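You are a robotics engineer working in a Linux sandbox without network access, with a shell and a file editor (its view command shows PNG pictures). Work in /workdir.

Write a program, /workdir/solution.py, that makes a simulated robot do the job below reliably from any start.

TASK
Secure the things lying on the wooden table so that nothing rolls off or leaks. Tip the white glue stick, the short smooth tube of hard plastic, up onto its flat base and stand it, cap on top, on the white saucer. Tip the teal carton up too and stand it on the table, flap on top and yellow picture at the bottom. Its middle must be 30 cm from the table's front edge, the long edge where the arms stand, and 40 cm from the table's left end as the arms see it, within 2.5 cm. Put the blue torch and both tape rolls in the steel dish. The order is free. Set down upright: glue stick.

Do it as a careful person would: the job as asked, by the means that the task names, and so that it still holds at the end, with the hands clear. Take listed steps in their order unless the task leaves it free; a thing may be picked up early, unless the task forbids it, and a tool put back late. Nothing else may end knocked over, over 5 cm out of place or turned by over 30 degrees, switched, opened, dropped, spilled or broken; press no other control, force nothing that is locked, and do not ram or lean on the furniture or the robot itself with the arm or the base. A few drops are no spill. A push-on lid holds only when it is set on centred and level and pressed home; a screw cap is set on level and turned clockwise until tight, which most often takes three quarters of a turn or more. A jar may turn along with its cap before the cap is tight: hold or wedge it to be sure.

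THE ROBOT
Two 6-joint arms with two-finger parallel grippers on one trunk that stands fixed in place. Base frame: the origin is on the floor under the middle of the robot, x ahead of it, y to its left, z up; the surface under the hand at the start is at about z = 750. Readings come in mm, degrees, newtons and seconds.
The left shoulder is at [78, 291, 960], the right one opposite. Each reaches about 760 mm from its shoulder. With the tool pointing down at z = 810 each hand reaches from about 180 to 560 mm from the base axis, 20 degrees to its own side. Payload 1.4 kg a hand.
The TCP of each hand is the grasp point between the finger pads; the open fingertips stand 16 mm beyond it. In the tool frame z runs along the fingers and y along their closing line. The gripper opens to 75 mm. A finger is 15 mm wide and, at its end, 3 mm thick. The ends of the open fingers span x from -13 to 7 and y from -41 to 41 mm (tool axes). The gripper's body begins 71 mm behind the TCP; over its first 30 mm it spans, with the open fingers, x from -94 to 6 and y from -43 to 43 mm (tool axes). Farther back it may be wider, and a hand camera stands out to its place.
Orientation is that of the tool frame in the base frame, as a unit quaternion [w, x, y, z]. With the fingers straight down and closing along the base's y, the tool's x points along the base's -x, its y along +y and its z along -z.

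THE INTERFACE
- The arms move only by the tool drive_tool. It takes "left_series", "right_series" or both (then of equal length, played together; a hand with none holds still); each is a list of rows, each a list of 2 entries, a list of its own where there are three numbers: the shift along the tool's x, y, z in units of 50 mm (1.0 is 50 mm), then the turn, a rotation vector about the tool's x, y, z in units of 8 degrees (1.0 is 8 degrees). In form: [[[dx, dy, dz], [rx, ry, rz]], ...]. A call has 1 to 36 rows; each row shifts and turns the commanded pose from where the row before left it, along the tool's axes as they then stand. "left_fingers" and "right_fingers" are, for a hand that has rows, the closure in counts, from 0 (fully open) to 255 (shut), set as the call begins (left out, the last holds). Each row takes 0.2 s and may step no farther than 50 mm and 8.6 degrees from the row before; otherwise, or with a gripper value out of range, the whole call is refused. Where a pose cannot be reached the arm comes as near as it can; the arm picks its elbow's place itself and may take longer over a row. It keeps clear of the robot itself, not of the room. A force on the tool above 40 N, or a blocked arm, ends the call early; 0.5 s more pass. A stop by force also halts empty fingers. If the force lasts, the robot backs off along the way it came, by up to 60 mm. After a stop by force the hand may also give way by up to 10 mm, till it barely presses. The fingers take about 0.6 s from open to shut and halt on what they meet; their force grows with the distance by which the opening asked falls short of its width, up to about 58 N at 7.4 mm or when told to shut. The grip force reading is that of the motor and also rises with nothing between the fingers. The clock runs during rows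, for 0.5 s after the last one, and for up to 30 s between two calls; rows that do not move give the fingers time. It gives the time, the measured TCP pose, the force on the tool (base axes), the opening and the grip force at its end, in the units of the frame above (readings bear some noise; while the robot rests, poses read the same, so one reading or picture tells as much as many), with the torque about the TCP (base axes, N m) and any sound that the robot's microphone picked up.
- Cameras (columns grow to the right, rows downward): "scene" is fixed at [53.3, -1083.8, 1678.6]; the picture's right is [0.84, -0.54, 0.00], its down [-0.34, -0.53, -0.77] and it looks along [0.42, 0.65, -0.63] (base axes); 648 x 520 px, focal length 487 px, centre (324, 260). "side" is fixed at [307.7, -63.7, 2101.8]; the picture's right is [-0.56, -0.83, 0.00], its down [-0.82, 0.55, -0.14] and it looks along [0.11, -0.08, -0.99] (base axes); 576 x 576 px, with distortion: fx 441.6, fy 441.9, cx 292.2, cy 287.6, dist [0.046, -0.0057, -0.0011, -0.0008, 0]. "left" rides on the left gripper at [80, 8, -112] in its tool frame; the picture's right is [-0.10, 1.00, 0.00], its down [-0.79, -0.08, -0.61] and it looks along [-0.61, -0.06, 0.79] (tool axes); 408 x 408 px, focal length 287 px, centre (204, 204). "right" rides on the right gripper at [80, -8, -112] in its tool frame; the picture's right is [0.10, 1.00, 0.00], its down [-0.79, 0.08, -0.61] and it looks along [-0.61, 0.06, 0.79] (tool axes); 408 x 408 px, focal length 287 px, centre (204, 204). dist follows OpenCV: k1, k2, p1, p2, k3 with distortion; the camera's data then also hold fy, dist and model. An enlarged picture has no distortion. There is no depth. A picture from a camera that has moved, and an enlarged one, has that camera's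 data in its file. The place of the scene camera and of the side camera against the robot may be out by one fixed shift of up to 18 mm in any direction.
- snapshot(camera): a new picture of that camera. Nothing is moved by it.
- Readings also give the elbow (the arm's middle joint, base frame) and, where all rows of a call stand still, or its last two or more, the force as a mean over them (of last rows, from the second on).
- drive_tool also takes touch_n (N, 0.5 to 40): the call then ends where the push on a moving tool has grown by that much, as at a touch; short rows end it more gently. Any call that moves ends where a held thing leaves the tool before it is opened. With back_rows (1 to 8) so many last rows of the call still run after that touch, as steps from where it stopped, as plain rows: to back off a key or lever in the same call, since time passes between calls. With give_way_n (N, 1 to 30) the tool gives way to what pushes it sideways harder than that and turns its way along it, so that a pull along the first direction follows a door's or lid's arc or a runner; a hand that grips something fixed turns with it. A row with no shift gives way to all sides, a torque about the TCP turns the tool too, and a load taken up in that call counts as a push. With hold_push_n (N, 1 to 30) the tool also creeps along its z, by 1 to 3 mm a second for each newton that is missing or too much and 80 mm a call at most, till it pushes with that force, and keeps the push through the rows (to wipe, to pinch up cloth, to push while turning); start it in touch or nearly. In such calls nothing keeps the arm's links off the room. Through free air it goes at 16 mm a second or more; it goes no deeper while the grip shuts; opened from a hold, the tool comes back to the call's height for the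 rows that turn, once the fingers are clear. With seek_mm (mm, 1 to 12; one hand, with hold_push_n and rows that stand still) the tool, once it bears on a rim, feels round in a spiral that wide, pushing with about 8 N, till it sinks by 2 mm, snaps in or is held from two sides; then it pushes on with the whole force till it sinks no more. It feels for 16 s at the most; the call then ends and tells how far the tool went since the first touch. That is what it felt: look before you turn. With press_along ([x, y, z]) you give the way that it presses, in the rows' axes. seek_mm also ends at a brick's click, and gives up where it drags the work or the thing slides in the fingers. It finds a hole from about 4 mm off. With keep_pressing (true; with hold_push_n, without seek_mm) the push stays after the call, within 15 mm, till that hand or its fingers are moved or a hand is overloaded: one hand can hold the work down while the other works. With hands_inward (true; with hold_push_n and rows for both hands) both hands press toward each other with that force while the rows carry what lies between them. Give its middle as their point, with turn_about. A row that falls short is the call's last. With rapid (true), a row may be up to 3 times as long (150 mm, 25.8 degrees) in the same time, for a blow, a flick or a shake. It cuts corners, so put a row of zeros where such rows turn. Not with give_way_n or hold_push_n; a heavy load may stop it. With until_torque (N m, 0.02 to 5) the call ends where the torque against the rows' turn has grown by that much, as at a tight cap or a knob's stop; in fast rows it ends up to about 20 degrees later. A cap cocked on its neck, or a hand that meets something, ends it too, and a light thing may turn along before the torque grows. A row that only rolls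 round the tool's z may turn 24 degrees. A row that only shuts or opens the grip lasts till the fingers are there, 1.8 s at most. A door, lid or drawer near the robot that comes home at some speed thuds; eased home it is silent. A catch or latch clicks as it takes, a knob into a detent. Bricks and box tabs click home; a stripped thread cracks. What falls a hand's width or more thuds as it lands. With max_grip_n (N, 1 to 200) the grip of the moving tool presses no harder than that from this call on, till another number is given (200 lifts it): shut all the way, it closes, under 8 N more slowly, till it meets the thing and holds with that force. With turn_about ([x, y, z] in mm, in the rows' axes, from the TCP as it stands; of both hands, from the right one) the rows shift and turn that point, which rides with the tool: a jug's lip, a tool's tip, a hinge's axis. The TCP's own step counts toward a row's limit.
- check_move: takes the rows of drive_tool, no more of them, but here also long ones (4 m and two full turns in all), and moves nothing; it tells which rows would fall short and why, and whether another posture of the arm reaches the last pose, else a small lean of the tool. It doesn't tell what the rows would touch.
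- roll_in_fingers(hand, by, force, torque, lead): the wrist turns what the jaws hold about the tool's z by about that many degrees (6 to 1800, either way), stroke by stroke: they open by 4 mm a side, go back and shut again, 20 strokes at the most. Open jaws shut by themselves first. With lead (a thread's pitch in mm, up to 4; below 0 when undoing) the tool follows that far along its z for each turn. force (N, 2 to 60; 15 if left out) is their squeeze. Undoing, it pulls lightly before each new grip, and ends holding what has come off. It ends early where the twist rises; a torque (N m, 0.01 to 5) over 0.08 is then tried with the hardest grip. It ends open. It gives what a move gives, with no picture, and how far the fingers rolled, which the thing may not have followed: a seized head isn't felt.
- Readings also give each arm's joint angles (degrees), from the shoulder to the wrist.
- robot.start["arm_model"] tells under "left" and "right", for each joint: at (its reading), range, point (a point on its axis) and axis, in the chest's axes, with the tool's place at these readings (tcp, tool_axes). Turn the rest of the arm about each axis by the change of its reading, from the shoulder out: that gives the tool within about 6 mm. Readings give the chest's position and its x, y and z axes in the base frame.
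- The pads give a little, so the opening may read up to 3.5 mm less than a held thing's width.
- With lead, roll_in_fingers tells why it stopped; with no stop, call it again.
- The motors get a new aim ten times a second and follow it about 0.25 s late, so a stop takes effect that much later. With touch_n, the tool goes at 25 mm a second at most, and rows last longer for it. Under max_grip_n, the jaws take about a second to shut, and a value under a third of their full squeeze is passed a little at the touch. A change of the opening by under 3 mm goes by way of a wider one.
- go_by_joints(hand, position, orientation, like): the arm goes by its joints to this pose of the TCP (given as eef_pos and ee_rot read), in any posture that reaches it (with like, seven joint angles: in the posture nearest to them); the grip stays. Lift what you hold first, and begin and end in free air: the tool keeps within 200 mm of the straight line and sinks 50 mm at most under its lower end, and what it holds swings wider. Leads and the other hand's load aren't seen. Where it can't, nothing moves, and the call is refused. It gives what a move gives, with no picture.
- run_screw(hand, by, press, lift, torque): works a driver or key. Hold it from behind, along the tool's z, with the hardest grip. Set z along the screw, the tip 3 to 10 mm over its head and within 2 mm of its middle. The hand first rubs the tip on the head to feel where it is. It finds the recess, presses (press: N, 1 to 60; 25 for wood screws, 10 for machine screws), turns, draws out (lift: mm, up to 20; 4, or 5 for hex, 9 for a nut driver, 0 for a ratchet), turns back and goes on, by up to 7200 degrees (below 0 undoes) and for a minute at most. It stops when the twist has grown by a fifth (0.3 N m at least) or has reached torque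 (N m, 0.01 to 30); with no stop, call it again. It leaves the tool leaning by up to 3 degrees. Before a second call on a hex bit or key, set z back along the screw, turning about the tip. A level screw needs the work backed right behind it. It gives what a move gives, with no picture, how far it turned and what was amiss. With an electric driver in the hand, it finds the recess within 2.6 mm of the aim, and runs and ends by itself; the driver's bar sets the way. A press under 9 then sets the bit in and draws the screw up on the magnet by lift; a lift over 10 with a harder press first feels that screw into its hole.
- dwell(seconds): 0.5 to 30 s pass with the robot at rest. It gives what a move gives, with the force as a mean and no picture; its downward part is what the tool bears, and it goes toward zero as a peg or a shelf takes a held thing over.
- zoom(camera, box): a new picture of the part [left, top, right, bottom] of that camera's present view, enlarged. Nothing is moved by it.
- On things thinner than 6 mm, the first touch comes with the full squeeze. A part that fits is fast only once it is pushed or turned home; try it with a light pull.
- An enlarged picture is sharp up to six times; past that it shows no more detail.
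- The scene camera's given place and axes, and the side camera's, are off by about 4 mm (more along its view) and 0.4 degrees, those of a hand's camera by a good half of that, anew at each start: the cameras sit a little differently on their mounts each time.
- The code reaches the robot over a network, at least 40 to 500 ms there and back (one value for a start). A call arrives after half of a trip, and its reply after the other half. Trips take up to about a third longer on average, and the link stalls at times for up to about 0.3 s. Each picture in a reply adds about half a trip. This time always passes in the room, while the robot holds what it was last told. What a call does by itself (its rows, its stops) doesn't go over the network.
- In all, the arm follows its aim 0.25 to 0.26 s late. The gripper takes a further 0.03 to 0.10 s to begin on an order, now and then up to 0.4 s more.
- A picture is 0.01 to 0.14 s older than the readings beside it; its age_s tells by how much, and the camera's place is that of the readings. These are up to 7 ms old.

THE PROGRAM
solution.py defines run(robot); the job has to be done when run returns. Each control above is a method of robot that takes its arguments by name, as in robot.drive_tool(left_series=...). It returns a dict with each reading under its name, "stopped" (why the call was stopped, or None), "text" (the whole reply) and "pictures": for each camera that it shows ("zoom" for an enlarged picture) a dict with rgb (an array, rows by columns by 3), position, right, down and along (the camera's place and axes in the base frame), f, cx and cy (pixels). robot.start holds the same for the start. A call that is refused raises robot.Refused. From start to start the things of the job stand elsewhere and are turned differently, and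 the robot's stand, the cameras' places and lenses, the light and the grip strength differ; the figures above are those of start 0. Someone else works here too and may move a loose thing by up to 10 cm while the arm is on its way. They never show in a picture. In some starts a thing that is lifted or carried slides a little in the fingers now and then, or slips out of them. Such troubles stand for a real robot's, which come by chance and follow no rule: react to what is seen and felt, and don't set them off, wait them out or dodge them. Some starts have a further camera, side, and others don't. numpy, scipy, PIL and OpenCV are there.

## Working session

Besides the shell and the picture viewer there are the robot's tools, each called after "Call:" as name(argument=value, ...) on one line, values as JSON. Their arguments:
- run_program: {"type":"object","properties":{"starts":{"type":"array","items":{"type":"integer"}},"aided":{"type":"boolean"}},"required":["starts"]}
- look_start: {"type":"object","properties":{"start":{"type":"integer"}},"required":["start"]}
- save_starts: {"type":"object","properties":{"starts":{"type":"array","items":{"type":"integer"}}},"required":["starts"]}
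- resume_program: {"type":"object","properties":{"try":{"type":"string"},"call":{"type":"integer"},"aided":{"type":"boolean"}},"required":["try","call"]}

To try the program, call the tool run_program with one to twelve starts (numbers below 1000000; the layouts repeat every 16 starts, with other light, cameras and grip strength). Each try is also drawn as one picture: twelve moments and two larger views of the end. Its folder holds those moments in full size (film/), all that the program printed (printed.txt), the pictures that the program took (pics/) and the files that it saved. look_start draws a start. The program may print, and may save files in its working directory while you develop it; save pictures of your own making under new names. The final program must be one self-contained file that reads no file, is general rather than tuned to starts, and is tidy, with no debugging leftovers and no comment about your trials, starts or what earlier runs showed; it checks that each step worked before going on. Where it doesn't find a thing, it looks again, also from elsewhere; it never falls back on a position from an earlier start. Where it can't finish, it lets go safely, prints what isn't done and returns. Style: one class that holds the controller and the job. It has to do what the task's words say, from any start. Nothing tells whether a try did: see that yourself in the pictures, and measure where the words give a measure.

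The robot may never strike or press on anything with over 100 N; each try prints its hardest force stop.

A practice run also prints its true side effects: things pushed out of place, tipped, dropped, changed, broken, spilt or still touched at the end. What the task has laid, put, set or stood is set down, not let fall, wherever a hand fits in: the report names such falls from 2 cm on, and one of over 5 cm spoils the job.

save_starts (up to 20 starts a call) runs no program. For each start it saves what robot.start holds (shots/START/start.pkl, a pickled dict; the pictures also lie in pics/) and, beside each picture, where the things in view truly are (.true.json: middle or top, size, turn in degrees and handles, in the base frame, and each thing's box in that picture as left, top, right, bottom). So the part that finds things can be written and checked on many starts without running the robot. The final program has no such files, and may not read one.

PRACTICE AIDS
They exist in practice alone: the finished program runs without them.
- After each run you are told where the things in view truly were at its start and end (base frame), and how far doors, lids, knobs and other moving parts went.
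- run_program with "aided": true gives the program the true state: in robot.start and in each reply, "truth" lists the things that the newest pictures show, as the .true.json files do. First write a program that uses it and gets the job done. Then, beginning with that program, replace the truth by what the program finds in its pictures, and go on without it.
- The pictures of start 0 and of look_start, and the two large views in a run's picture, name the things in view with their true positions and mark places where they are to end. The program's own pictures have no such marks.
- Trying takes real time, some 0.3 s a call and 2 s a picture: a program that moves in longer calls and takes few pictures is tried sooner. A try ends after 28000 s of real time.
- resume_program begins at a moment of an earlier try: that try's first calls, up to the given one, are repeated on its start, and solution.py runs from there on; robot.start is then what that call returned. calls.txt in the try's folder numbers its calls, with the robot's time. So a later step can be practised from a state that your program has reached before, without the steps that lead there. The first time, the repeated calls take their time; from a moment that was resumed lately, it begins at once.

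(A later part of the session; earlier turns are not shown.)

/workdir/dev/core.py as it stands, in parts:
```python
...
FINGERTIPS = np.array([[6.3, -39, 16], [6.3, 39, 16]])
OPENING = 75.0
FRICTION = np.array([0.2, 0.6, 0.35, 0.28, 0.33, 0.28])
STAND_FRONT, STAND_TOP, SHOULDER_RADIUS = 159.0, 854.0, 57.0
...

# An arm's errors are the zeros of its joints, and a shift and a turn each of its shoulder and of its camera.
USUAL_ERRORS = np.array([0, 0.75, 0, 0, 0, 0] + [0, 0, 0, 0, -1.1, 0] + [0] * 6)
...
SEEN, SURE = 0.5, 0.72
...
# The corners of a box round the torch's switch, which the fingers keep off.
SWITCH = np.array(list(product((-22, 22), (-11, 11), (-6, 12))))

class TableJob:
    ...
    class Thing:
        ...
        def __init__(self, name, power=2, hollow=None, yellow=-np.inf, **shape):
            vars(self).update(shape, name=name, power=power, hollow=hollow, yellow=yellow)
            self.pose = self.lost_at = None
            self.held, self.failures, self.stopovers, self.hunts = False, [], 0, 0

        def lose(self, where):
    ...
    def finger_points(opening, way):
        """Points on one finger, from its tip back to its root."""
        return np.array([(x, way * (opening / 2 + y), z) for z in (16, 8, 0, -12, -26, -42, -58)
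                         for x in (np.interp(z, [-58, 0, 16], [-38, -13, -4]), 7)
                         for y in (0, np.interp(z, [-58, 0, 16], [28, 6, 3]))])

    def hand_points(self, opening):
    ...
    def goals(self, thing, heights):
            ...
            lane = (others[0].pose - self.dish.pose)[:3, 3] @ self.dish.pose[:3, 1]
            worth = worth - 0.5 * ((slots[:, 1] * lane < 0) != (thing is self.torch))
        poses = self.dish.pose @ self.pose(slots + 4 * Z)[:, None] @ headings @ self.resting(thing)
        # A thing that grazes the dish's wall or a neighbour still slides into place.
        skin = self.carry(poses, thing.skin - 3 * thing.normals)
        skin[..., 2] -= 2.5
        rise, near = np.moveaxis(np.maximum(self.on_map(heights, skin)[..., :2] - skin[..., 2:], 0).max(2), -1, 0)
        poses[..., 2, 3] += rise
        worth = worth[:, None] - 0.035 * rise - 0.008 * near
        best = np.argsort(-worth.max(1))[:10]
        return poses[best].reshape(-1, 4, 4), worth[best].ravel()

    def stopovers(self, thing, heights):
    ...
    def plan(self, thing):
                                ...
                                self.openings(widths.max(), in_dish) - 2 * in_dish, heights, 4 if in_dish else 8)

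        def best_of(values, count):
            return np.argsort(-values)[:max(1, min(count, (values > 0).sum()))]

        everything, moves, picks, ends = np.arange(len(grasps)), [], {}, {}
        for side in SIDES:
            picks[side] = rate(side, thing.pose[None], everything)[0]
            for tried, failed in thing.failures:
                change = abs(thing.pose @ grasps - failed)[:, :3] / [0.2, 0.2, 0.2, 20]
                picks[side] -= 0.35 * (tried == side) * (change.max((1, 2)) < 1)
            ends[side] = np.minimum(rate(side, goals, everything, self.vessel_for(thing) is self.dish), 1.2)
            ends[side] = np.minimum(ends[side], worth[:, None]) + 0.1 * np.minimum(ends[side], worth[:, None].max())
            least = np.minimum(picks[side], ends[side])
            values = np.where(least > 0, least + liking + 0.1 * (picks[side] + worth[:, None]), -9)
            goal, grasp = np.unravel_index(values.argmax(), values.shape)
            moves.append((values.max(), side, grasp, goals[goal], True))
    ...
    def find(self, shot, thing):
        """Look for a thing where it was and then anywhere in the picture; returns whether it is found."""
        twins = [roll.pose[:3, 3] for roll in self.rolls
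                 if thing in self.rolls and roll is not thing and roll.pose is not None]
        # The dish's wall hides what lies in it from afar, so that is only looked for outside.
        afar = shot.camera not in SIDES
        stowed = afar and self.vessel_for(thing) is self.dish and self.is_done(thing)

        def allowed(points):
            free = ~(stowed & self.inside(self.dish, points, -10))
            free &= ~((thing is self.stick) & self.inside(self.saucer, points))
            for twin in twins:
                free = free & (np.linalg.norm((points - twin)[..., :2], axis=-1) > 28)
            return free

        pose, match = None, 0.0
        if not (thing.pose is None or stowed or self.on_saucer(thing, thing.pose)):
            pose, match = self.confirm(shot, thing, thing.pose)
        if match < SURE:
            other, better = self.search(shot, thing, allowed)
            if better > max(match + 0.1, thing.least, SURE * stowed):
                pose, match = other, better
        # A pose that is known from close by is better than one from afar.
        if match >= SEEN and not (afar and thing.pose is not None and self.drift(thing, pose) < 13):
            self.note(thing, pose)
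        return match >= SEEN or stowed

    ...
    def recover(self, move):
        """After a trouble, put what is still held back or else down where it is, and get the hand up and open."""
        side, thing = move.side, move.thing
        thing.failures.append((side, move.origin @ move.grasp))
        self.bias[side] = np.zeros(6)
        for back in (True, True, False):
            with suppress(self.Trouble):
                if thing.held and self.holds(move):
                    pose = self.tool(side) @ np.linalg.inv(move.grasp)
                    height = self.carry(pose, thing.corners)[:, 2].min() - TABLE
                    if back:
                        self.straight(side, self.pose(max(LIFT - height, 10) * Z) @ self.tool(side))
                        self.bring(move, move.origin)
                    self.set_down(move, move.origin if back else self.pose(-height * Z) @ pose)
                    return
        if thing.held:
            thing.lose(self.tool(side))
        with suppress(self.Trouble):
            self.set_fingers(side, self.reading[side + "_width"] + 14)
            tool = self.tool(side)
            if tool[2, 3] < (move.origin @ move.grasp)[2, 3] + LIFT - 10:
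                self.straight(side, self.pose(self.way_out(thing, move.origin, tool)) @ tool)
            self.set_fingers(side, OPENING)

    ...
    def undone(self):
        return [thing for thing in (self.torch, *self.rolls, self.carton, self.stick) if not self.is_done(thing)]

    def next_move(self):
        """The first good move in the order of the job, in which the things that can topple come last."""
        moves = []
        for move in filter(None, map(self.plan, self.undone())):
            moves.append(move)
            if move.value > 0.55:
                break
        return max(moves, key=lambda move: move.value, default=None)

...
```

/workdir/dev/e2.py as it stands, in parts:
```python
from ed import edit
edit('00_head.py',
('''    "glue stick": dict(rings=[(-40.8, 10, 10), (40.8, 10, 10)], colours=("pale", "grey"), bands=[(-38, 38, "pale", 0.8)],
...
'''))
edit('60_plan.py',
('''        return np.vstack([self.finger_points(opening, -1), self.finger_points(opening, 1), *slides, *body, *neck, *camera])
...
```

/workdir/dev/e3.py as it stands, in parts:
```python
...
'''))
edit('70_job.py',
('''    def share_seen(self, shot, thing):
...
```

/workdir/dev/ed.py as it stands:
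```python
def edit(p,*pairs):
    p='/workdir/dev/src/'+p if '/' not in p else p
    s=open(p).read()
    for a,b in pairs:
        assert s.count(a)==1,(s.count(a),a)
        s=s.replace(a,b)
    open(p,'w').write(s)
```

```bash
cd /workdir/dev; cat > e4.py <<'EOF'
from ed import edit
edit('00_head.py',
('''OPENING = 75.0
''','''OPENING = 75.0
'''),
('''# An arm's errors are''','''# A finger's flaring shape from its tip to its root: z, the least x and the thickness, in the tool frame.
FINGER = ((16, -6, 3), (8, -13, 4), (0, -20, 6), (-10, -27, 10), (-20, -36, 14), (-31, -47, 18), (-41, -60, 22),
          (-47, -75, 24), (-52, -92, 28))

# An arm's errors are'''),
('product((-22, 22), (-11, 11), (-6, 12))','product((-22, 22), (-12, 12), (-8, 14))'),
('''            self.held, self.failures, self.stopovers, self.hunts = False, [], 0, 0
''','''            self.held, self.stopovers, self.hunts = False, 0, 0
            self.failed_grips, self.failed_goals = [], []
'''))
edit('60_plan.py',
('''        """Points on one finger, from its tip back to its root."""
        return np.array([(x, way * (opening / 2 + y), z) for z in (16, 8, 0, -12, -26, -42, -58)
                         for x in (np.interp(z, [-58, 0, 16], [-38, -13, -4]), 7)
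                         for y in (0, np.interp(z, [-58, 0, 16], [28, 6, 3]))])
''','''        """Points on the edges of one finger."""
        return np.array([(x, way * (opening / 2 + y), z)
                         for z, back, thickness in FINGER for x in (back, 7) for y in (0, thickness)])
'''),
('''        worth = worth[:, None] - 0.035 * rise - 0.008 * near
''','''        worth = worth[:, None] - 0.035 * rise - 0.008 * near
        for failed in thing.failed_goals:
            worth -= 0.4 * (np.linalg.norm((poses - failed)[..., :2, 3], axis=-1) < 15)
'''),
('in thing.failures:','in thing.failed_grips:'))
edit('70_job.py',
('''            if better > max(match + 0.1, thing.least, SURE * stowed):
''','''            if stowed:
                return better < SURE
            if better > max(match + 0.1, thing.least):
'''),
('return match >= SEEN or stowed','return match >= SEEN'),
('''        # The dish's wall hides what lies in it from afar, so that is only looked for outside.
''','''        # The dish's wall hides what lies in it from afar; that counts as found unless its like is seen outside.
'''),
('''        thing.failures.append((side, move.origin @ move.grasp))
''','''        thing.failed_grips.append((side, move.origin @ move.grasp))
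        if thing.held:
            thing.failed_goals.append(move.goal)
'''),
('''        """The first good move in the order of the job, in which the things that can topple come last."""
        moves = []
        for move in filter(None, map(self.plan, self.undone())):
''','''        """The first good move; the things that can topple come late, and those that keep failing last."""
        moves = []
        for move in filter(None, map(self.plan, sorted(self.undone(), key=lambda thing: len(thing.failed_grips) // 3))):
'''))
EOF
python3 e4.py; cat src/*.py > core.py; cat t21.py; cat t46.py
```

```text
import sys; sys.path.insert(0,'dev')
from core import *
import pickle,json,time
np.set_printoptions(precision=0,suppress=True,linewidth=200)
def setup(s):
    d=pickle.load(open(f'shots/{s}/start.pkl','rb')); j=TableJob(SimpleNamespace(start=d)); j.clutter=np.zeros((330,520),np.float32); R=[]
    for t in json.load(open(f'shots/{s}/pics/000_scene.true.json'))['things']+json.load(open(f'shots/{s}/pics/000_side.true.json'))['things']:
        n=t['name']; at=lambda th,c,y:setattr(th,'pose',j.pose([*c[:2],750],y*Z)@th.rests[0])
        if n=='table top': j.corner=j.pose(np.array(t['top'])+[-465,600,0])
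        if 'centre' not in t: continue
        c=np.array(t['centre'])
        if n=='glue stick': at(j.stick,c-[4.25,0,0],180)
        if n=='saucer': at(j.saucer,c,0)
        if n=='steel dressing dish': at(j.dish,c,t['yaw'])
        if n=='pocket torch': at(j.torch,c,t['yaw'])
        if n=='cough syrup carton': at(j.carton,c,90)
        if n=='plaster tape roll' and tuple(c) not in R: at(j.rolls[len(R)],c,0); R.append(tuple(c))
        if 'corners' in t: cv2.fillConvexPoly(j.clutter,np.int32((np.array(t['corners'])[:,1::-1]-MAP[1::-1])/2),t['top_z']+10)
    return j
if __name__=='__main__':
  for s in map(int,sys.argv[1:]):
    j=setup(s); out=f'{s}:'; t0=time.time()
    for t in [j.torch,*j.rolls,j.carton,j.stick]:
        for k in range(4):
            m=j.plan(t)
            if m is None: out+=f' {t.name[:5]} NONE'; break
            a=t.pose@m.grasp; lean=np.degrees(np.arccos(-a[2,2]))*np.sign(-a[2,0])
            out+=f' {t.name[:3]}:{m.side[0]}{m.value:.2f}/{lean:.0f}'+('' if m.final else f'>{m.goal[:2,3]}')
            t.pose=m.goal
            if m.final:
                if t in j.rolls+[j.torch]: out+=str((np.linalg.inv(j.dish.pose)@t.pose)[:3,3])
                break
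    print(out,'%.0fs'%(time.time()-t0))
import sys; sys.path.insert(0,'dev')
from t21 import *
J=[setup(s) for s in range(16)]
rel={k:np.array([(t.pose[:2,3]-j.corner[:2,3]) for j in J for t in f(j)]) for k,f in dict(dish=lambda j:[j.dish],saucer=lambda j:[j.saucer],torch=lambda j:[j.torch],roll=lambda j:j.rolls,stick=lambda j:[j.stick],carton=lambda j:[j.carton]).items()}
if sys.argv[1]=='0':
    for k,v in rel.items(): print(k,v.min(0),v.max(0))
    print({tuple(j.corner[:2,3]) for j in J})
for seed in range(int(sys.argv[1]),int(sys.argv[2])):
    rng=np.random.default_rng(seed); j=setup(int(rng.integers(16))); c=j.corner[:2,3]
    for t,k in ((j.dish,'dish'),(j.saucer,'saucer'),(j.torch,'torch'),(j.rolls[0],'roll'),(j.rolls[1],'roll')): t.pose=None
    for t,k in ((j.dish,'dish'),(j.saucer,'saucer'),(j.torch,'torch'),(j.rolls[0],'roll'),(j.rolls[1],'roll')):
        H=j.heights()
        while 1:
            p=j.pose([*(c+rng.uniform(rel[k].min(0)-15,rel[k].max(0)+15)),750],rng.uniform(0,360)*Z)@t.rests[0]
            sk=j.carry(p,np.r_[t.skin,t.corners]); sk[:,2]=750
            if j.gaps(H,sk).min()>=8 and j.on_table(p[:3,3])>12 and j.on_table(sk).min()>-5 and np.linalg.norm((sk-j.carton_goal())[:,:2],axis=1).min()>45: break
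        t.pose=p
    out=f'{seed}:'; n=0; bad=False
    while j.undone() and n<14:
        m=j.next_move(); n+=1
        if m is None: break
        out+=f' {m.thing.name[:3]}:{m.side[0]}{m.value:.2f}'+('' if m.final else '>')
        m.thing.pose=m.goal; m.thing.stopovers+=not m.final
    print(out,'LEFT '+str([(t.name,t.pose[:2,3]) for t in j.undone()])+str(c) if j.undone() else '',flush=True)Traceback (most recent call last):
  File "/workdir/dev/e4.py", line 2, in <module>
    edit('00_head.py',
    ~~~~^^^^^^^^^^^^^^
    ('''OPENING = 75.0
    ^^^^^^^^^^^^^^^^^^
    ...<10 lines>...
                self.failed_grips, self.failed_goals = [], []
                ^^^^^^^^^^^^^^^^^^^^^^^^^^^^^^^^^^^^^^^^^^^^^
    '''))
    ^^^^^
  File "/workdir/dev/ed.py", line 5, in edit
    assert s.count(a)==1,(s.count(a),a)
           ^^^^^^^^^^^^^
AssertionError: (0, '            self.held, self.failures, self.stopovers, self.hunts = False, [], 0, 0\n')
```

```bash
cd /workdir/dev; cat e4.py; cat ed.py; cat build.sh; wc -l src/*.py
```

```text
from ed import edit
edit('00_head.py',
('''OPENING = 75.0
''','''OPENING = 75.0
'''),
('''# An arm's errors are''','''# A finger's flaring shape from its tip to its root: z, the least x and the thickness, in the tool frame.
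FINGER = ((16, -6, 3), (8, -13, 4), (0, -20, 6), (-10, -27, 10), (-20, -36, 14), (-31, -47, 18), (-41, -60, 22),
          (-47, -75, 24), (-52, -92, 28))

# An arm's errors are'''),
('product((-22, 22), (-11, 11), (-6, 12))','product((-22, 22), (-12, 12), (-8, 14))'),
('''            self.held, self.failures, self.stopovers, self.hunts = False, [], 0, 0
''','''            self.held, self.stopovers, self.hunts = False, 0, 0
            self.failed_grips, self.failed_goals = [], []
'''))
edit('60_plan.py',
('''        """Points on one finger, from its tip back to its root."""
        return np.array([(x, way * (opening / 2 + y), z) for z in (16, 8, 0, -12, -26, -42, -58)
                         for x in (np.interp(z, [-58, 0, 16], [-38, -13, -4]), 7)
                         for y in (0, np.interp(z, [-58, 0, 16], [28, 6, 3]))])
''','''        """Points on the edges of one finger."""
        return np.array([(x, way * (opening / 2 + y), z)
                         for z, back, thickness in FINGER for x in (back, 7) for y in (0, thickness)])
'''),
('''        worth = worth[:, None] - 0.035 * rise - 0.008 * near
''','''        worth = worth[:, None] - 0.035 * rise - 0.008 * near
        for failed in thing.failed_goals:
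            worth -= 0.4 * (np.linalg.norm((poses - failed)[..., :2, 3], axis=-1) < 15)
'''),
('in thing.failures:','in thing.failed_grips:'))
edit('70_job.py',
('''            if better > max(match + 0.1, thing.least, SURE * stowed):
''','''            if stowed:
                return better < SURE
            if better > max(match + 0.1, thing.least):
'''),
('return match >= SEEN or stowed','return match >= SEEN'),
('''        # The dish's wall hides what lies in it from afar, so that is only looked for outside.
''','''        # The dish's wall hides what lies in it from afar; that counts as found unless its like is seen outside.
'''),
('''        thing.failures.append((side, move.origin @ move.grasp))
''','''        thing.failed_grips.append((side, move.origin @ move.grasp))
        if thing.held:
            thing.failed_goals.append(move.goal)
'''),
('''        """The first good move in the order of the job, in which the things that can topple come last."""
        moves = []
        for move in filter(None, map(self.plan, self.undone())):
''','''        """The first good move; the things that can topple come late, and those that keep failing last."""
        moves = []
        for move in filter(None, map(self.plan, sorted(self.undone(), key=lambda thing: len(thing.failed_grips) // 3))):
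'''))
def edit(p,*pairs):
    p='/workdir/dev/src/'+p if '/' not in p else p
    s=open(p).read()
    for a,b in pairs:
        assert s.count(a)==1,(s.count(a),a)
        s=s.replace(a,b)
    open(p,'w').write(s)
#!/bin/bash
# usage: build.sh [experiment file]; without one, the plain solution
cd /workdir/dev; cat src/*.py > core.py
if [ -n "$1" ]; then (cat core.py; echo; echo "import sys; sys.path.insert(0,'/workdir/dev')"; cat $1) > ../solution.py; else cp core.py ../solution.py; fi
   83 src/00_head.py
  153 src/10_geo.py
  121 src/20_motion.py
   97 src/30_pictures.py
  188 src/40_calib.py
  298 src/50_things.py
  226 src/60_plan.py
  300 src/70_job.py
 1466 total
```

```bash
cd /workdir/dev; cat src/00_head.py src/10_geo.py src/20_motion.py
```

```text
"""Stand up the glue stick and the carton, and put the torch and the tape rolls in the dish.

The arms and the scene camera are first calibrated against each other on the grain of the table.
Then each thing is found by its outline, moved along a planned route, and looked at again.
Lengths are in mm and angles in degrees.  A pose is a 4 x 4 matrix in the base frame.
"""
from contextlib import suppress
from itertools import product
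from types import SimpleNamespace

import cv2
import numpy as np
from scipy.optimize import least_squares
from scipy.spatial.transform import Rotation

X, Y, Z = np.eye(3)
TABLE, TABLE_THICKNESS = 750.0, 14.0
CARTON_FROM_FRONT, CARTON_FROM_LEFT = 300.0, 400.0

# The arms: link lengths, each hand camera's place and axes in the tool frame, and the joints' friction.
SIDES = {"left": 1, "right": -1}
SHOULDER = np.array([60.0, 300.0, 960.0])
UPPER_ARM, FOREARM, ELBOW_KINK = 264.0, 252.24, 13.76
WRIST, HAND, HAND_OFFSET = 74.0, 166.3, 44.0
CAMERA_AT, CAMERA_RIGHT, CAMERA_ALONG = (79.6, 7.7, -111.3), (-0.0974, 0.9952, 0.0), (-0.6091, -0.0596, 0.7909)
FINGERTIPS = np.array([[6.3, -39, 16], [6.3, 39, 16]])
OPENING = 75.0
FRICTION = np.array([0.2, 0.6, 0.35, 0.28, 0.33, 0.28])
STAND_FRONT, STAND_TOP, SHOULDER_RADIUS = 159.0, 854.0, 57.0
PARKED = np.array([-100.0, -25.0, 80.0, 80.0, 90.0, 0.0])
READY = np.array([-10.0, -5.0, 100.0, 80.0, 90.0, 0.0])

# An arm's errors are the zeros of its joints, and a shift and a turn each of its shoulder and of its camera.
USUAL_ERRORS = np.array([0, 0.75, 0, 0, 0, 0] + [0, 0, 0, 0, -1.1, 0] + [0] * 6)
ERRORS_SPREAD = np.array([1, 1, 1, 4, 4, 4] + [15, 15, 15, 0.3, 0.4, 0.1] + [2.5] * 3 + [0.25] * 3)

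# Where the left hand looks from to calibrate itself (x, y, z, lean, heading); the right one mirrors it.
LOOKOUTS = ((380, 200, 930, 0, 0), (450, 240, 910, 0, -85), (400, 70, 910, 0, 35),
            (510, 60, 920, 28, -45), (500, 130, 910, 18, 55), (370, 150, 900, -12, -25))

# The part of the table's plane that is mapped: least x, least y, depth, width.
MAP = (150.0, -560.0, 660, 1040)

# The gaps that are told apart between the hand and a thing, how high a thing is lifted, and the most moves to try.
GAPS, LIFT, MOST_MOVES = (1, 4, 8, 14), 52.0, 22

# The least match with a picture for a thing to count as seen, and as surely seen.
SEEN, SURE = 0.5, 0.72

# The things, each with its z along its axis, towards the cap, flap or head.
#   rings: z and the two half widths of the outer shape; power: 2 for a round section, more for a square one
#   hollow: half widths and height over the table, from the rim in to the floor
#   colours: what its outline is filled with, the telling one first; bands: from z, to z, colour, least share
#   rests: turn about z, tilt of z from the vertical and height of the middle, for each way it can rest
#   repeat: the turn about z after which it is gripped the same; grips: where along z
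#   lowest: the fingertips' least height over what it rests on; squeeze: in N
#   yellow: the z below which it looks like the wood; least: the match that a new find needs
SHAPES = {
    "glue stick": dict(rings=[(-40.8, 10, 10), (40.8, 10, 10)], colours=("pale", "grey"),
                       bands=[(-38, 38, "pale", 0.8)],
                       rests=[(0, 90, 10), (0, 0, 40.8)], repeat=15, grips=(6, -2), lowest=2, squeeze=20, least=0.77),
    "carton": dict(rings=[(-71, 29, 21), (71, 29, 21)], power=60, colours=("teal", "grey", "cool"),
                   bands=[(48, 68, "teal", 0.6), (18, 45, "cool", 0.6), (-40, -15, "cool", 0.5),
                          (71.01, 72, "teal", 0.4), (-72, -71.01, "unteal", 0.7)],
                   rests=[(90, 90, 21), (0, 90, 29), (0, 0, 71), (0, 180, 71)], repeat=90, grips=(0, 14, 30),
                   lowest=5, squeeze=25, yellow=-42, least=0.7),
    "torch": dict(rings=[(-65, 14, 14), (20, 15, 15), (35, 18, 18), (65, 18, 18)], colours=("blue", "teal", "dark"),
                  bands=[(15, 60, "blue", 0.6), (-48, -18, "dark", 0.7)],
                  rests=[(0, 88, 17)], repeat=90, grips=(-19, -26), lowest=7, squeeze=30, least=0.58),
    "tape roll": dict(rings=[(-12.5, 16.5, 16.5), (-10, 17.7, 17.7), (10, 17.7, 17.7), (12.5, 16.5, 16.5)],
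                      colours=("pink", "pale"),
                      bands=[(-11, 11, "pink", 0.85), (12.6, 13, "grey", 0.7), (-13, -12.6, "grey", 0.7)],
                      rests=[(0, 0, 12.5), (0, 90, 18)], repeat=15, grips=(0,), lowest=8, squeeze=15, least=0.65),
    "dish": dict(rings=[(35, 92, 54.5), (38, 91, 53.5)], power=2.3, colours=("grey", "blue", "pink"),
                 bands=[(38.01, 39, "unwood", 0.9)], rests=[(0, 0, 0)], least=0.65,
                 hollow=[(92, 54.5, 39), (85, 49.5, 38), (73, 44.5, 4)]),
    "saucer": dict(rings=[(15.5, 60, 60), (17.5, 60, 60)], colours=("pale",), bands=[(17.51, 18, "pale", 0.9)],
                   rests=[(0, 0, 0)], least=0.7, hollow=[(60, 60, 18), (44, 44, 14), (34, 34, 5)]),
}

# The corners of a box round the torch's switch, which the fingers keep off.
SWITCH = np.array(list(product((-22, 22), (-11, 11), (-6, 12))))


class TableJob:
    """The controller of both arms and the job that they do."""

    class Trouble(Exception):
        """A step didn't work."""

    class Thing:
        """One of the things of the job: its shape, where it was last seen, and what has been tried with it."""

        def __init__(self, name, power=2, hollow=None, yellow=-np.inf, **shape):
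            vars(self).update(shape, name=name, power=power, hollow=hollow, yellow=yellow)
            self.pose = self.lost_at = None
            self.held, self.failures, self.stopovers, self.hunts = False, [], 0, 0

        def lose(self, where):
            self.pose, self.lost_at, self.held = None, where, False

    def __init__(self, robot):
        self.robot = robot
        self.reading = robot.start
        ranges = np.delete(robot.start["arm_model"]["left"]["range"], 2, axis=0)
        self.low, self.high = ranges.T
        self.aim = {side: self.read_pose(side) for side in SIDES}
        self.bias = {side: np.zeros(6) for side in SIDES}
        self.errors = {side: USUAL_ERRORS for side in SIDES}
        self.fingertips = {side: [] for side in SIDES}
        self.sights = []
        self.camera_error = np.zeros(6)
        self.wood = {}
        self.overview = self.grain = self.corner = self.clutter = None
        self.things = [self.model(name) for name in ("dish", "saucer", "carton", "torch", "glue stick",
                                                     "tape roll", "tape roll")]
        self.dish, self.saucer, self.carton, self.torch, self.stick, *self.rolls = self.things

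    # ---------------------------------------------------------------- geometry

    @staticmethod
    def pose(at=(0, 0, 0), turn=(0, 0, 0), axes=None):
        """Poses from places and either rotation vectors or matrices of axes."""
        if axes is None:
            turn = np.radians(turn)
            axes = Rotation.from_rotvec(turn.reshape(-1, 3)).as_matrix().reshape(turn.shape + (3,))
        at = np.asarray(at, float)
        out = np.zeros(np.broadcast_shapes(at.shape[:-1], axes.shape[:-2]) + (4, 4))
        out[..., :3, :3], out[..., :3, 3], out[..., 3, 3] = axes, at, 1
        return out

    @staticmethod
    def carry(pose, points):
        return points @ np.swapaxes(pose[..., :3, :3], -1, -2) + pose[..., None, :3, 3]

    @staticmethod
    def turn_of(pose):
        return np.degrees(Rotation.from_matrix(pose[..., :3, :3]).as_rotvec())

    def nudge(self, pose, step):
        """The pose shifted by step[:3] and turned about its own origin by step[3:], in base axes."""
        return self.pose(pose[:3, 3] + step[..., :3], axes=self.pose(turn=step[..., 3:])[..., :3, :3] @ pose[:3, :3])

    # ---------------------------------------------------------------- the arms' model

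    def forward(self, side, joints):
        """The tool's pose at these joint angles, and the middles of the shoulder, the elbow and the wrist's motors."""
        sign = SIDES[side]
        pan, lift, bend, pitch, swing, roll = np.moveaxis(np.radians(joints), -1, 0)[..., None]
        out = np.cos(pan) * X - sign * np.sin(pan) * Y
        across = np.cross(Z, out)
        upper, fore, down = (np.sin(a) * out + np.cos(a) * Z
                             for a in (lift, lift + bend - np.radians(ELBOW_KINK), lift + bend + pitch))
        shoulder = SHOULDER * [1, sign, 1] + 20 * out
        elbow = shoulder + UPPER_ARM * upper
        wrist = elbow + FOREARM * fore
        centre = wrist + WRIST * down
        z = np.sin(swing) * down - sign * np.cos(swing) * across
        inward = np.cross(across, down)
        x = np.cos(roll) * inward - sign * np.sin(roll) * np.cross(z, inward)
        tool = self.pose(centre + HAND * z + HAND_OFFSET * x, axes=np.stack([x, np.cross(z, x), z], -1))
        return tool, np.stack([shoulder, elbow, wrist, centre, centre - 65 * inward], -2)

    def inverse(self, side, tool):
        """The joint angles for a pose of the tool, and by how much the arm is longer than needed."""
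        sign = SIDES[side]
        x, z = tool[..., :3, 0], tool[..., :3, 2]
        centre = tool[..., :3, 3] - HAND * z - HAND_OFFSET * x - SHOULDER * [1, sign, 1]
        pan = np.arctan2(centre[..., 1], centre[..., 0])
        out = np.cos(pan)[..., None] * X + np.sin(pan)[..., None] * Y
        across = np.cross(Z, out)
        pitch = np.arctan2((z * out).sum(-1), z[..., 2])
        ahead = np.hypot(centre[..., 0], centre[..., 1]) - 20 - WRIST * np.sin(pitch)
        above = centre[..., 2] - WRIST * np.cos(pitch)
        span = np.hypot(ahead, above)
        lift = np.arctan2(ahead, above) - np.arccos(np.clip(
            (UPPER_ARM ** 2 + span ** 2 - FOREARM ** 2) / (2 * UPPER_ARM * span), -1, 1))
        bend = np.radians(ELBOW_KINK) + np.arccos(np.clip(
            (span ** 2 - UPPER_ARM ** 2 - FOREARM ** 2) / (2 * UPPER_ARM * FOREARM), -1, 1))
        inward = np.cos(pitch)[..., None] * out - np.sin(pitch)[..., None] * Z
        swing = np.arccos(np.clip(-sign * (z * across).sum(-1), -1, 1))
        roll = -sign * np.arctan2((x * np.cross(z, inward)).sum(-1), (x * inward).sum(-1))
        pitch = (pitch - lift - bend + np.pi) % (2 * np.pi) - np.pi
        joints = np.degrees(np.stack([-sign * pan, lift, bend, pitch, swing, roll], -1))
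        return joints, UPPER_ARM + FOREARM - span

    @staticmethod
    def sag(joints):
        """How far the wrist's joints give under the hand's weight."""
        slope, swing = np.radians(joints[..., 1:4].sum(-1, keepdims=True)), np.radians(joints[..., 4:5])
        return ((0.77 + 0.39 * np.sin(swing)) * np.sin(slope) * np.eye(6)[3]
                - 0.39 * np.cos(swing) * np.cos(slope) * np.eye(6)[4])

    def base(self, side, errors):
        """The shift and turn that take the arm from where it is built to be to where it is."""
        shoulder = SHOULDER * [1, SIDES[side], 1]
        return self.pose(shoulder + errors[6:9], errors[9:12]) @ self.pose(-shoulder)

    def tool_at(self, side, joints, errors=None):
        """Where the tool truly is when the joints read so."""
        errors = self.errors[side] if errors is None else errors
        return self.base(side, errors) @ self.forward(side, joints + errors[:6] + self.sag(joints))[0]

    def links(self, side, joints):
        """Where the shoulder, the elbow and the wrist's motors truly are when the joints read so."""
        errors = self.errors[side]
        return self.carry(self.base(side, errors), self.forward(side, joints + errors[:6])[1])

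    def joints_for(self, side, tool):
        """What the joints read when the tool truly is there, and their least distance from any limit."""
        errors = self.errors[side]
        joints, spare = self.inverse(side, np.linalg.inv(self.base(side, errors)) @ tool)
        read = joints - errors[:6] - self.sag(joints - errors[:6])
        room = np.minimum(np.minimum(joints, read) - self.low, self.high - np.maximum(joints, read)).min(-1)
        return read, np.minimum(room, spare / 2)

    def mount(self, side, errors=None):
        """The hand camera's pose in the tool frame."""
        errors = self.errors[side] if errors is None else errors
        mirror = np.array([1, SIDES[side], 1])
        right, along = CAMERA_RIGHT * mirror * SIDES[side], CAMERA_ALONG * mirror
        return self.nudge(self.camera_pose(CAMERA_AT * mirror, right, along), errors[12:])

    def camera_pose(self, position, right, along):
        u, _, v = np.linalg.svd(np.stack([right, np.cross(along, right), along], 1))
        return self.pose(position, axes=u @ v)

    def read_pose(self, side):
        axes = Rotation.from_quat(np.roll(self.reading[side + "_ee_rot"], -1)).as_matrix()
        return self.pose(self.reading[side + "_eef_pos"], axes=axes)

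    def joints(self, side):
        return self.inverse(side, self.read_pose(side))[0]

    def tool(self, side):
        return self.tool_at(side, self.joints(side))

    # ---------------------------------------------------------------- motion

    def send(self, side, poses, **options):
        """Command one row for each of these poses."""
        steps = np.linalg.inv(np.concatenate([self.aim[side][None], poses[:-1]])) @ poses
        rows = np.stack([steps[:, :3, 3] / 50, self.turn_of(steps) / 8], 1).tolist()
        try:
            self.reading = self.robot.drive_tool(**{side + "_series": rows}, **options)
        except self.robot.Refused as refusal:
            raise self.Trouble(f"a move of the {side} arm was refused: {refusal}") from None
        self.aim[side] = poses[-1]
        if self.reading["stopped"] or "out of reach" in self.reading["text"]:
            self.aim[side], self.bias[side] = self.read_pose(side), np.zeros(6)
            raise self.Trouble(f"the {side} arm stopped: {self.reading['stopped'] or 'out of reach'}")

    def follow(self, side, corners, stride=32.0):
        """Go through these joint angles at an even pace, leading each joint by its friction."""
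        corners = np.vstack([self.joints(side), corners])
        share = np.linspace(0, len(corners) - 1, 30 * len(corners))
        fine = np.stack([np.interp(share, np.arange(len(corners)), column) for column in corners.T], 1)
        poses = self.forward(side, fine)[0]
        steps = np.linalg.inv(poses[:-1]) @ poses[1:]
        cost = np.maximum(np.linalg.norm(steps[:, :3, 3], axis=1) / stride,
                          np.linalg.norm(self.turn_of(steps), axis=1) / min(5.5, stride / 4))
        cost = np.r_[0, np.cumsum(cost + 1e-9)]
        count = int(cost[-1]) + 3
        pace = np.minimum(1, np.minimum(np.arange(1, count + 1), np.arange(count, 0, -1)) / 2)
        marks = np.cumsum(pace) / pace.sum() * cost[-1]
        path = np.stack([np.interp(marks, cost, column) for column in fine.T], 1)
        way = np.clip(np.diff(path, axis=0, prepend=corners[:1]) / (0.12 * pace / min(pace.sum(), 4))[:, None], -1, 1)
        path = path + self.bias[side] + FRICTION * way
        gap = self.inverse(side, self.aim[side])[0] - path[0]
        lead_in = path[0] + gap * np.linspace(1, 0, int(abs(gap).sum() / 4) + 2)[1:-1, None]
        poses = self.forward(side, np.clip(np.vstack([lead_in, path]), self.low + 0.2, self.high - 0.2))[0]
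        for first in range(0, len(poses), 36):
            self.send(side, poses[first:first + 36])

    def straight(self, side, target):
        """Take the tool along a straight line to a pose."""
        start = self.tool(side)
        step = np.r_[(target - start)[:3, 3], self.turn_of(target @ np.linalg.inv(start))]
        self.follow(side, self.joints_for(side, self.nudge(start, np.linspace(0, step, 7)[1:]))[0], 14)

    def settle(self, side, target, tolerance=2.0):
        """Work off what friction and load have left between the tool and its target; returns what remains."""
        wanted, miss = self.joints_for(side, target)[0], np.inf
        for attempt in range(5):
            tool = self.tool(side)
            before, miss = miss, np.linalg.norm((target - tool)[:3, 3])
            skew = np.linalg.norm(self.turn_of(target @ np.linalg.inv(tool)))
            if miss > max(12, 0.85 * before) or np.linalg.norm(self.reading[side + "_ft_force"]) > 26:
                raise self.Trouble(f"something is in the way of the {side} arm")
            if attempt == 4 or max(miss, 1.5 * skew) < tolerance:
                return miss
            self.bias[side] = np.clip(self.bias[side] + 0.6 * (wanted - self.joints(side)), -2, 2)
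            self.follow(side, wanted)

    def close_in(self, side, target, way, start, end):
        """Settle at a gap before a pose, then close in step by step to another gap, or until the hand is held up.

        Returns the gap that is left then, or None if nothing was in the way.
        """
        def go(gap):
            self.straight(side, self.pose(gap * way) @ target)
            return way @ (self.tool(side) - target)[:3, 3]

        go(start)
        self.settle(side, self.pose(start * way) @ target)
        asked, left, stall = start, way @ (self.tool(side) - target)[:3, 3], 0
        while left > end + 2 and asked > end - 20:
            # The steps get shorter as the pose comes near, the more so if it is to be passed.
            step = 4 if stall else np.clip(0.5 * left if end else min(0.45 * left + 5, left), 4, 15)
            asked -= step
            before, left = left, go(asked)
            stall = 0 if before - left > 0.6 * step else stall + step - (before - left)
            # Friction holds the hand up too for a while, so the farther from the pose, the clearer the sign has to be.
            if stall > (5 if way @ self.reading[side + "_ft_force"] > 6.5 else np.interp(left, (3, 8), (4.5, 11))):
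                return left
        return None

    def set_fingers(self, side, opening, squeeze=200):
        """Open or shut the fingers with the arm at rest."""
        if min(opening, self.reading[side + "_width"] + 2) < OPENING:
            counts = int(round(255 * (1 - min(opening / OPENING, 1))))
            self.send(side, np.array([self.aim[side]] * 3), **{side + "_fingers": counts}, max_grip_n=squeeze)

    def jump(self, side, joints):
        """Go by the joints through free air; this also makes the commanded pose known exactly."""
        target = self.forward(side, joints)[0]
        with suppress(self.robot.Refused):
            self.reading = self.robot.go_by_joints(
                hand=side, position=target[:3, 3].tolist(), like=np.insert(joints, 2, 0).tolist(),
                orientation=np.roll(Rotation.from_matrix(target[:3, :3]).as_quat(), 1).tolist())
            self.aim[side], self.bias[side] = self.read_pose(side) if self.reading["stopped"] else target, np.zeros(6)

    def travel(self, side, joints, heights, load=None):
        """Go to these joint angles on the lowest arch that keeps the arm and its load clear."""
        if self.joints(side)[0] < READY[0] - 45:
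            self.follow(side, READY)
        start, share = self.joints(side), np.linspace(0, 1, 33)[1:, None]
        arch = np.sqrt(np.abs(np.sin(np.pi * share)))
        points = self.hand_points(self.reading[side + "_width"])
        points = points if load is None else np.r_[points, load]
        ways = []
        for rise, draw_in in product((0, 3, 6, 9, 13, 18, 25, 35), (0, 0.7)):
            path = start + (joints - start) * share ** 2 * (3 - 2 * share) + rise * arch * [0, -1, draw_in, 0, 0, 0]
            path = np.clip(path, self.low + 1.5, self.high - 1.5)
            room = self.room(side, path[:-1], points, heights, sink=10 * arch[:-1])
            ways.append((room.min() + 0.2 * room.mean() - 0.02 * rise, room.min(), path))
        _, room, path = max(ways, key=lambda way: way[0])
        if room < min(self.room(side, start[None], points, heights)[0] - 4, -1):
            raise self.Trouble(f"the {side} arm finds no clear way")
        self.follow(side, path, 32 if load is None else 24)

    def park(self, side):
        """Take an arm up and out of the scene camera's view."""
        if abs(self.joints(side) - PARKED).max() > 5:
            self.travel(side, READY, self.heights())
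            self.jump(side, READY)
            self.follow(side, PARKED)
```

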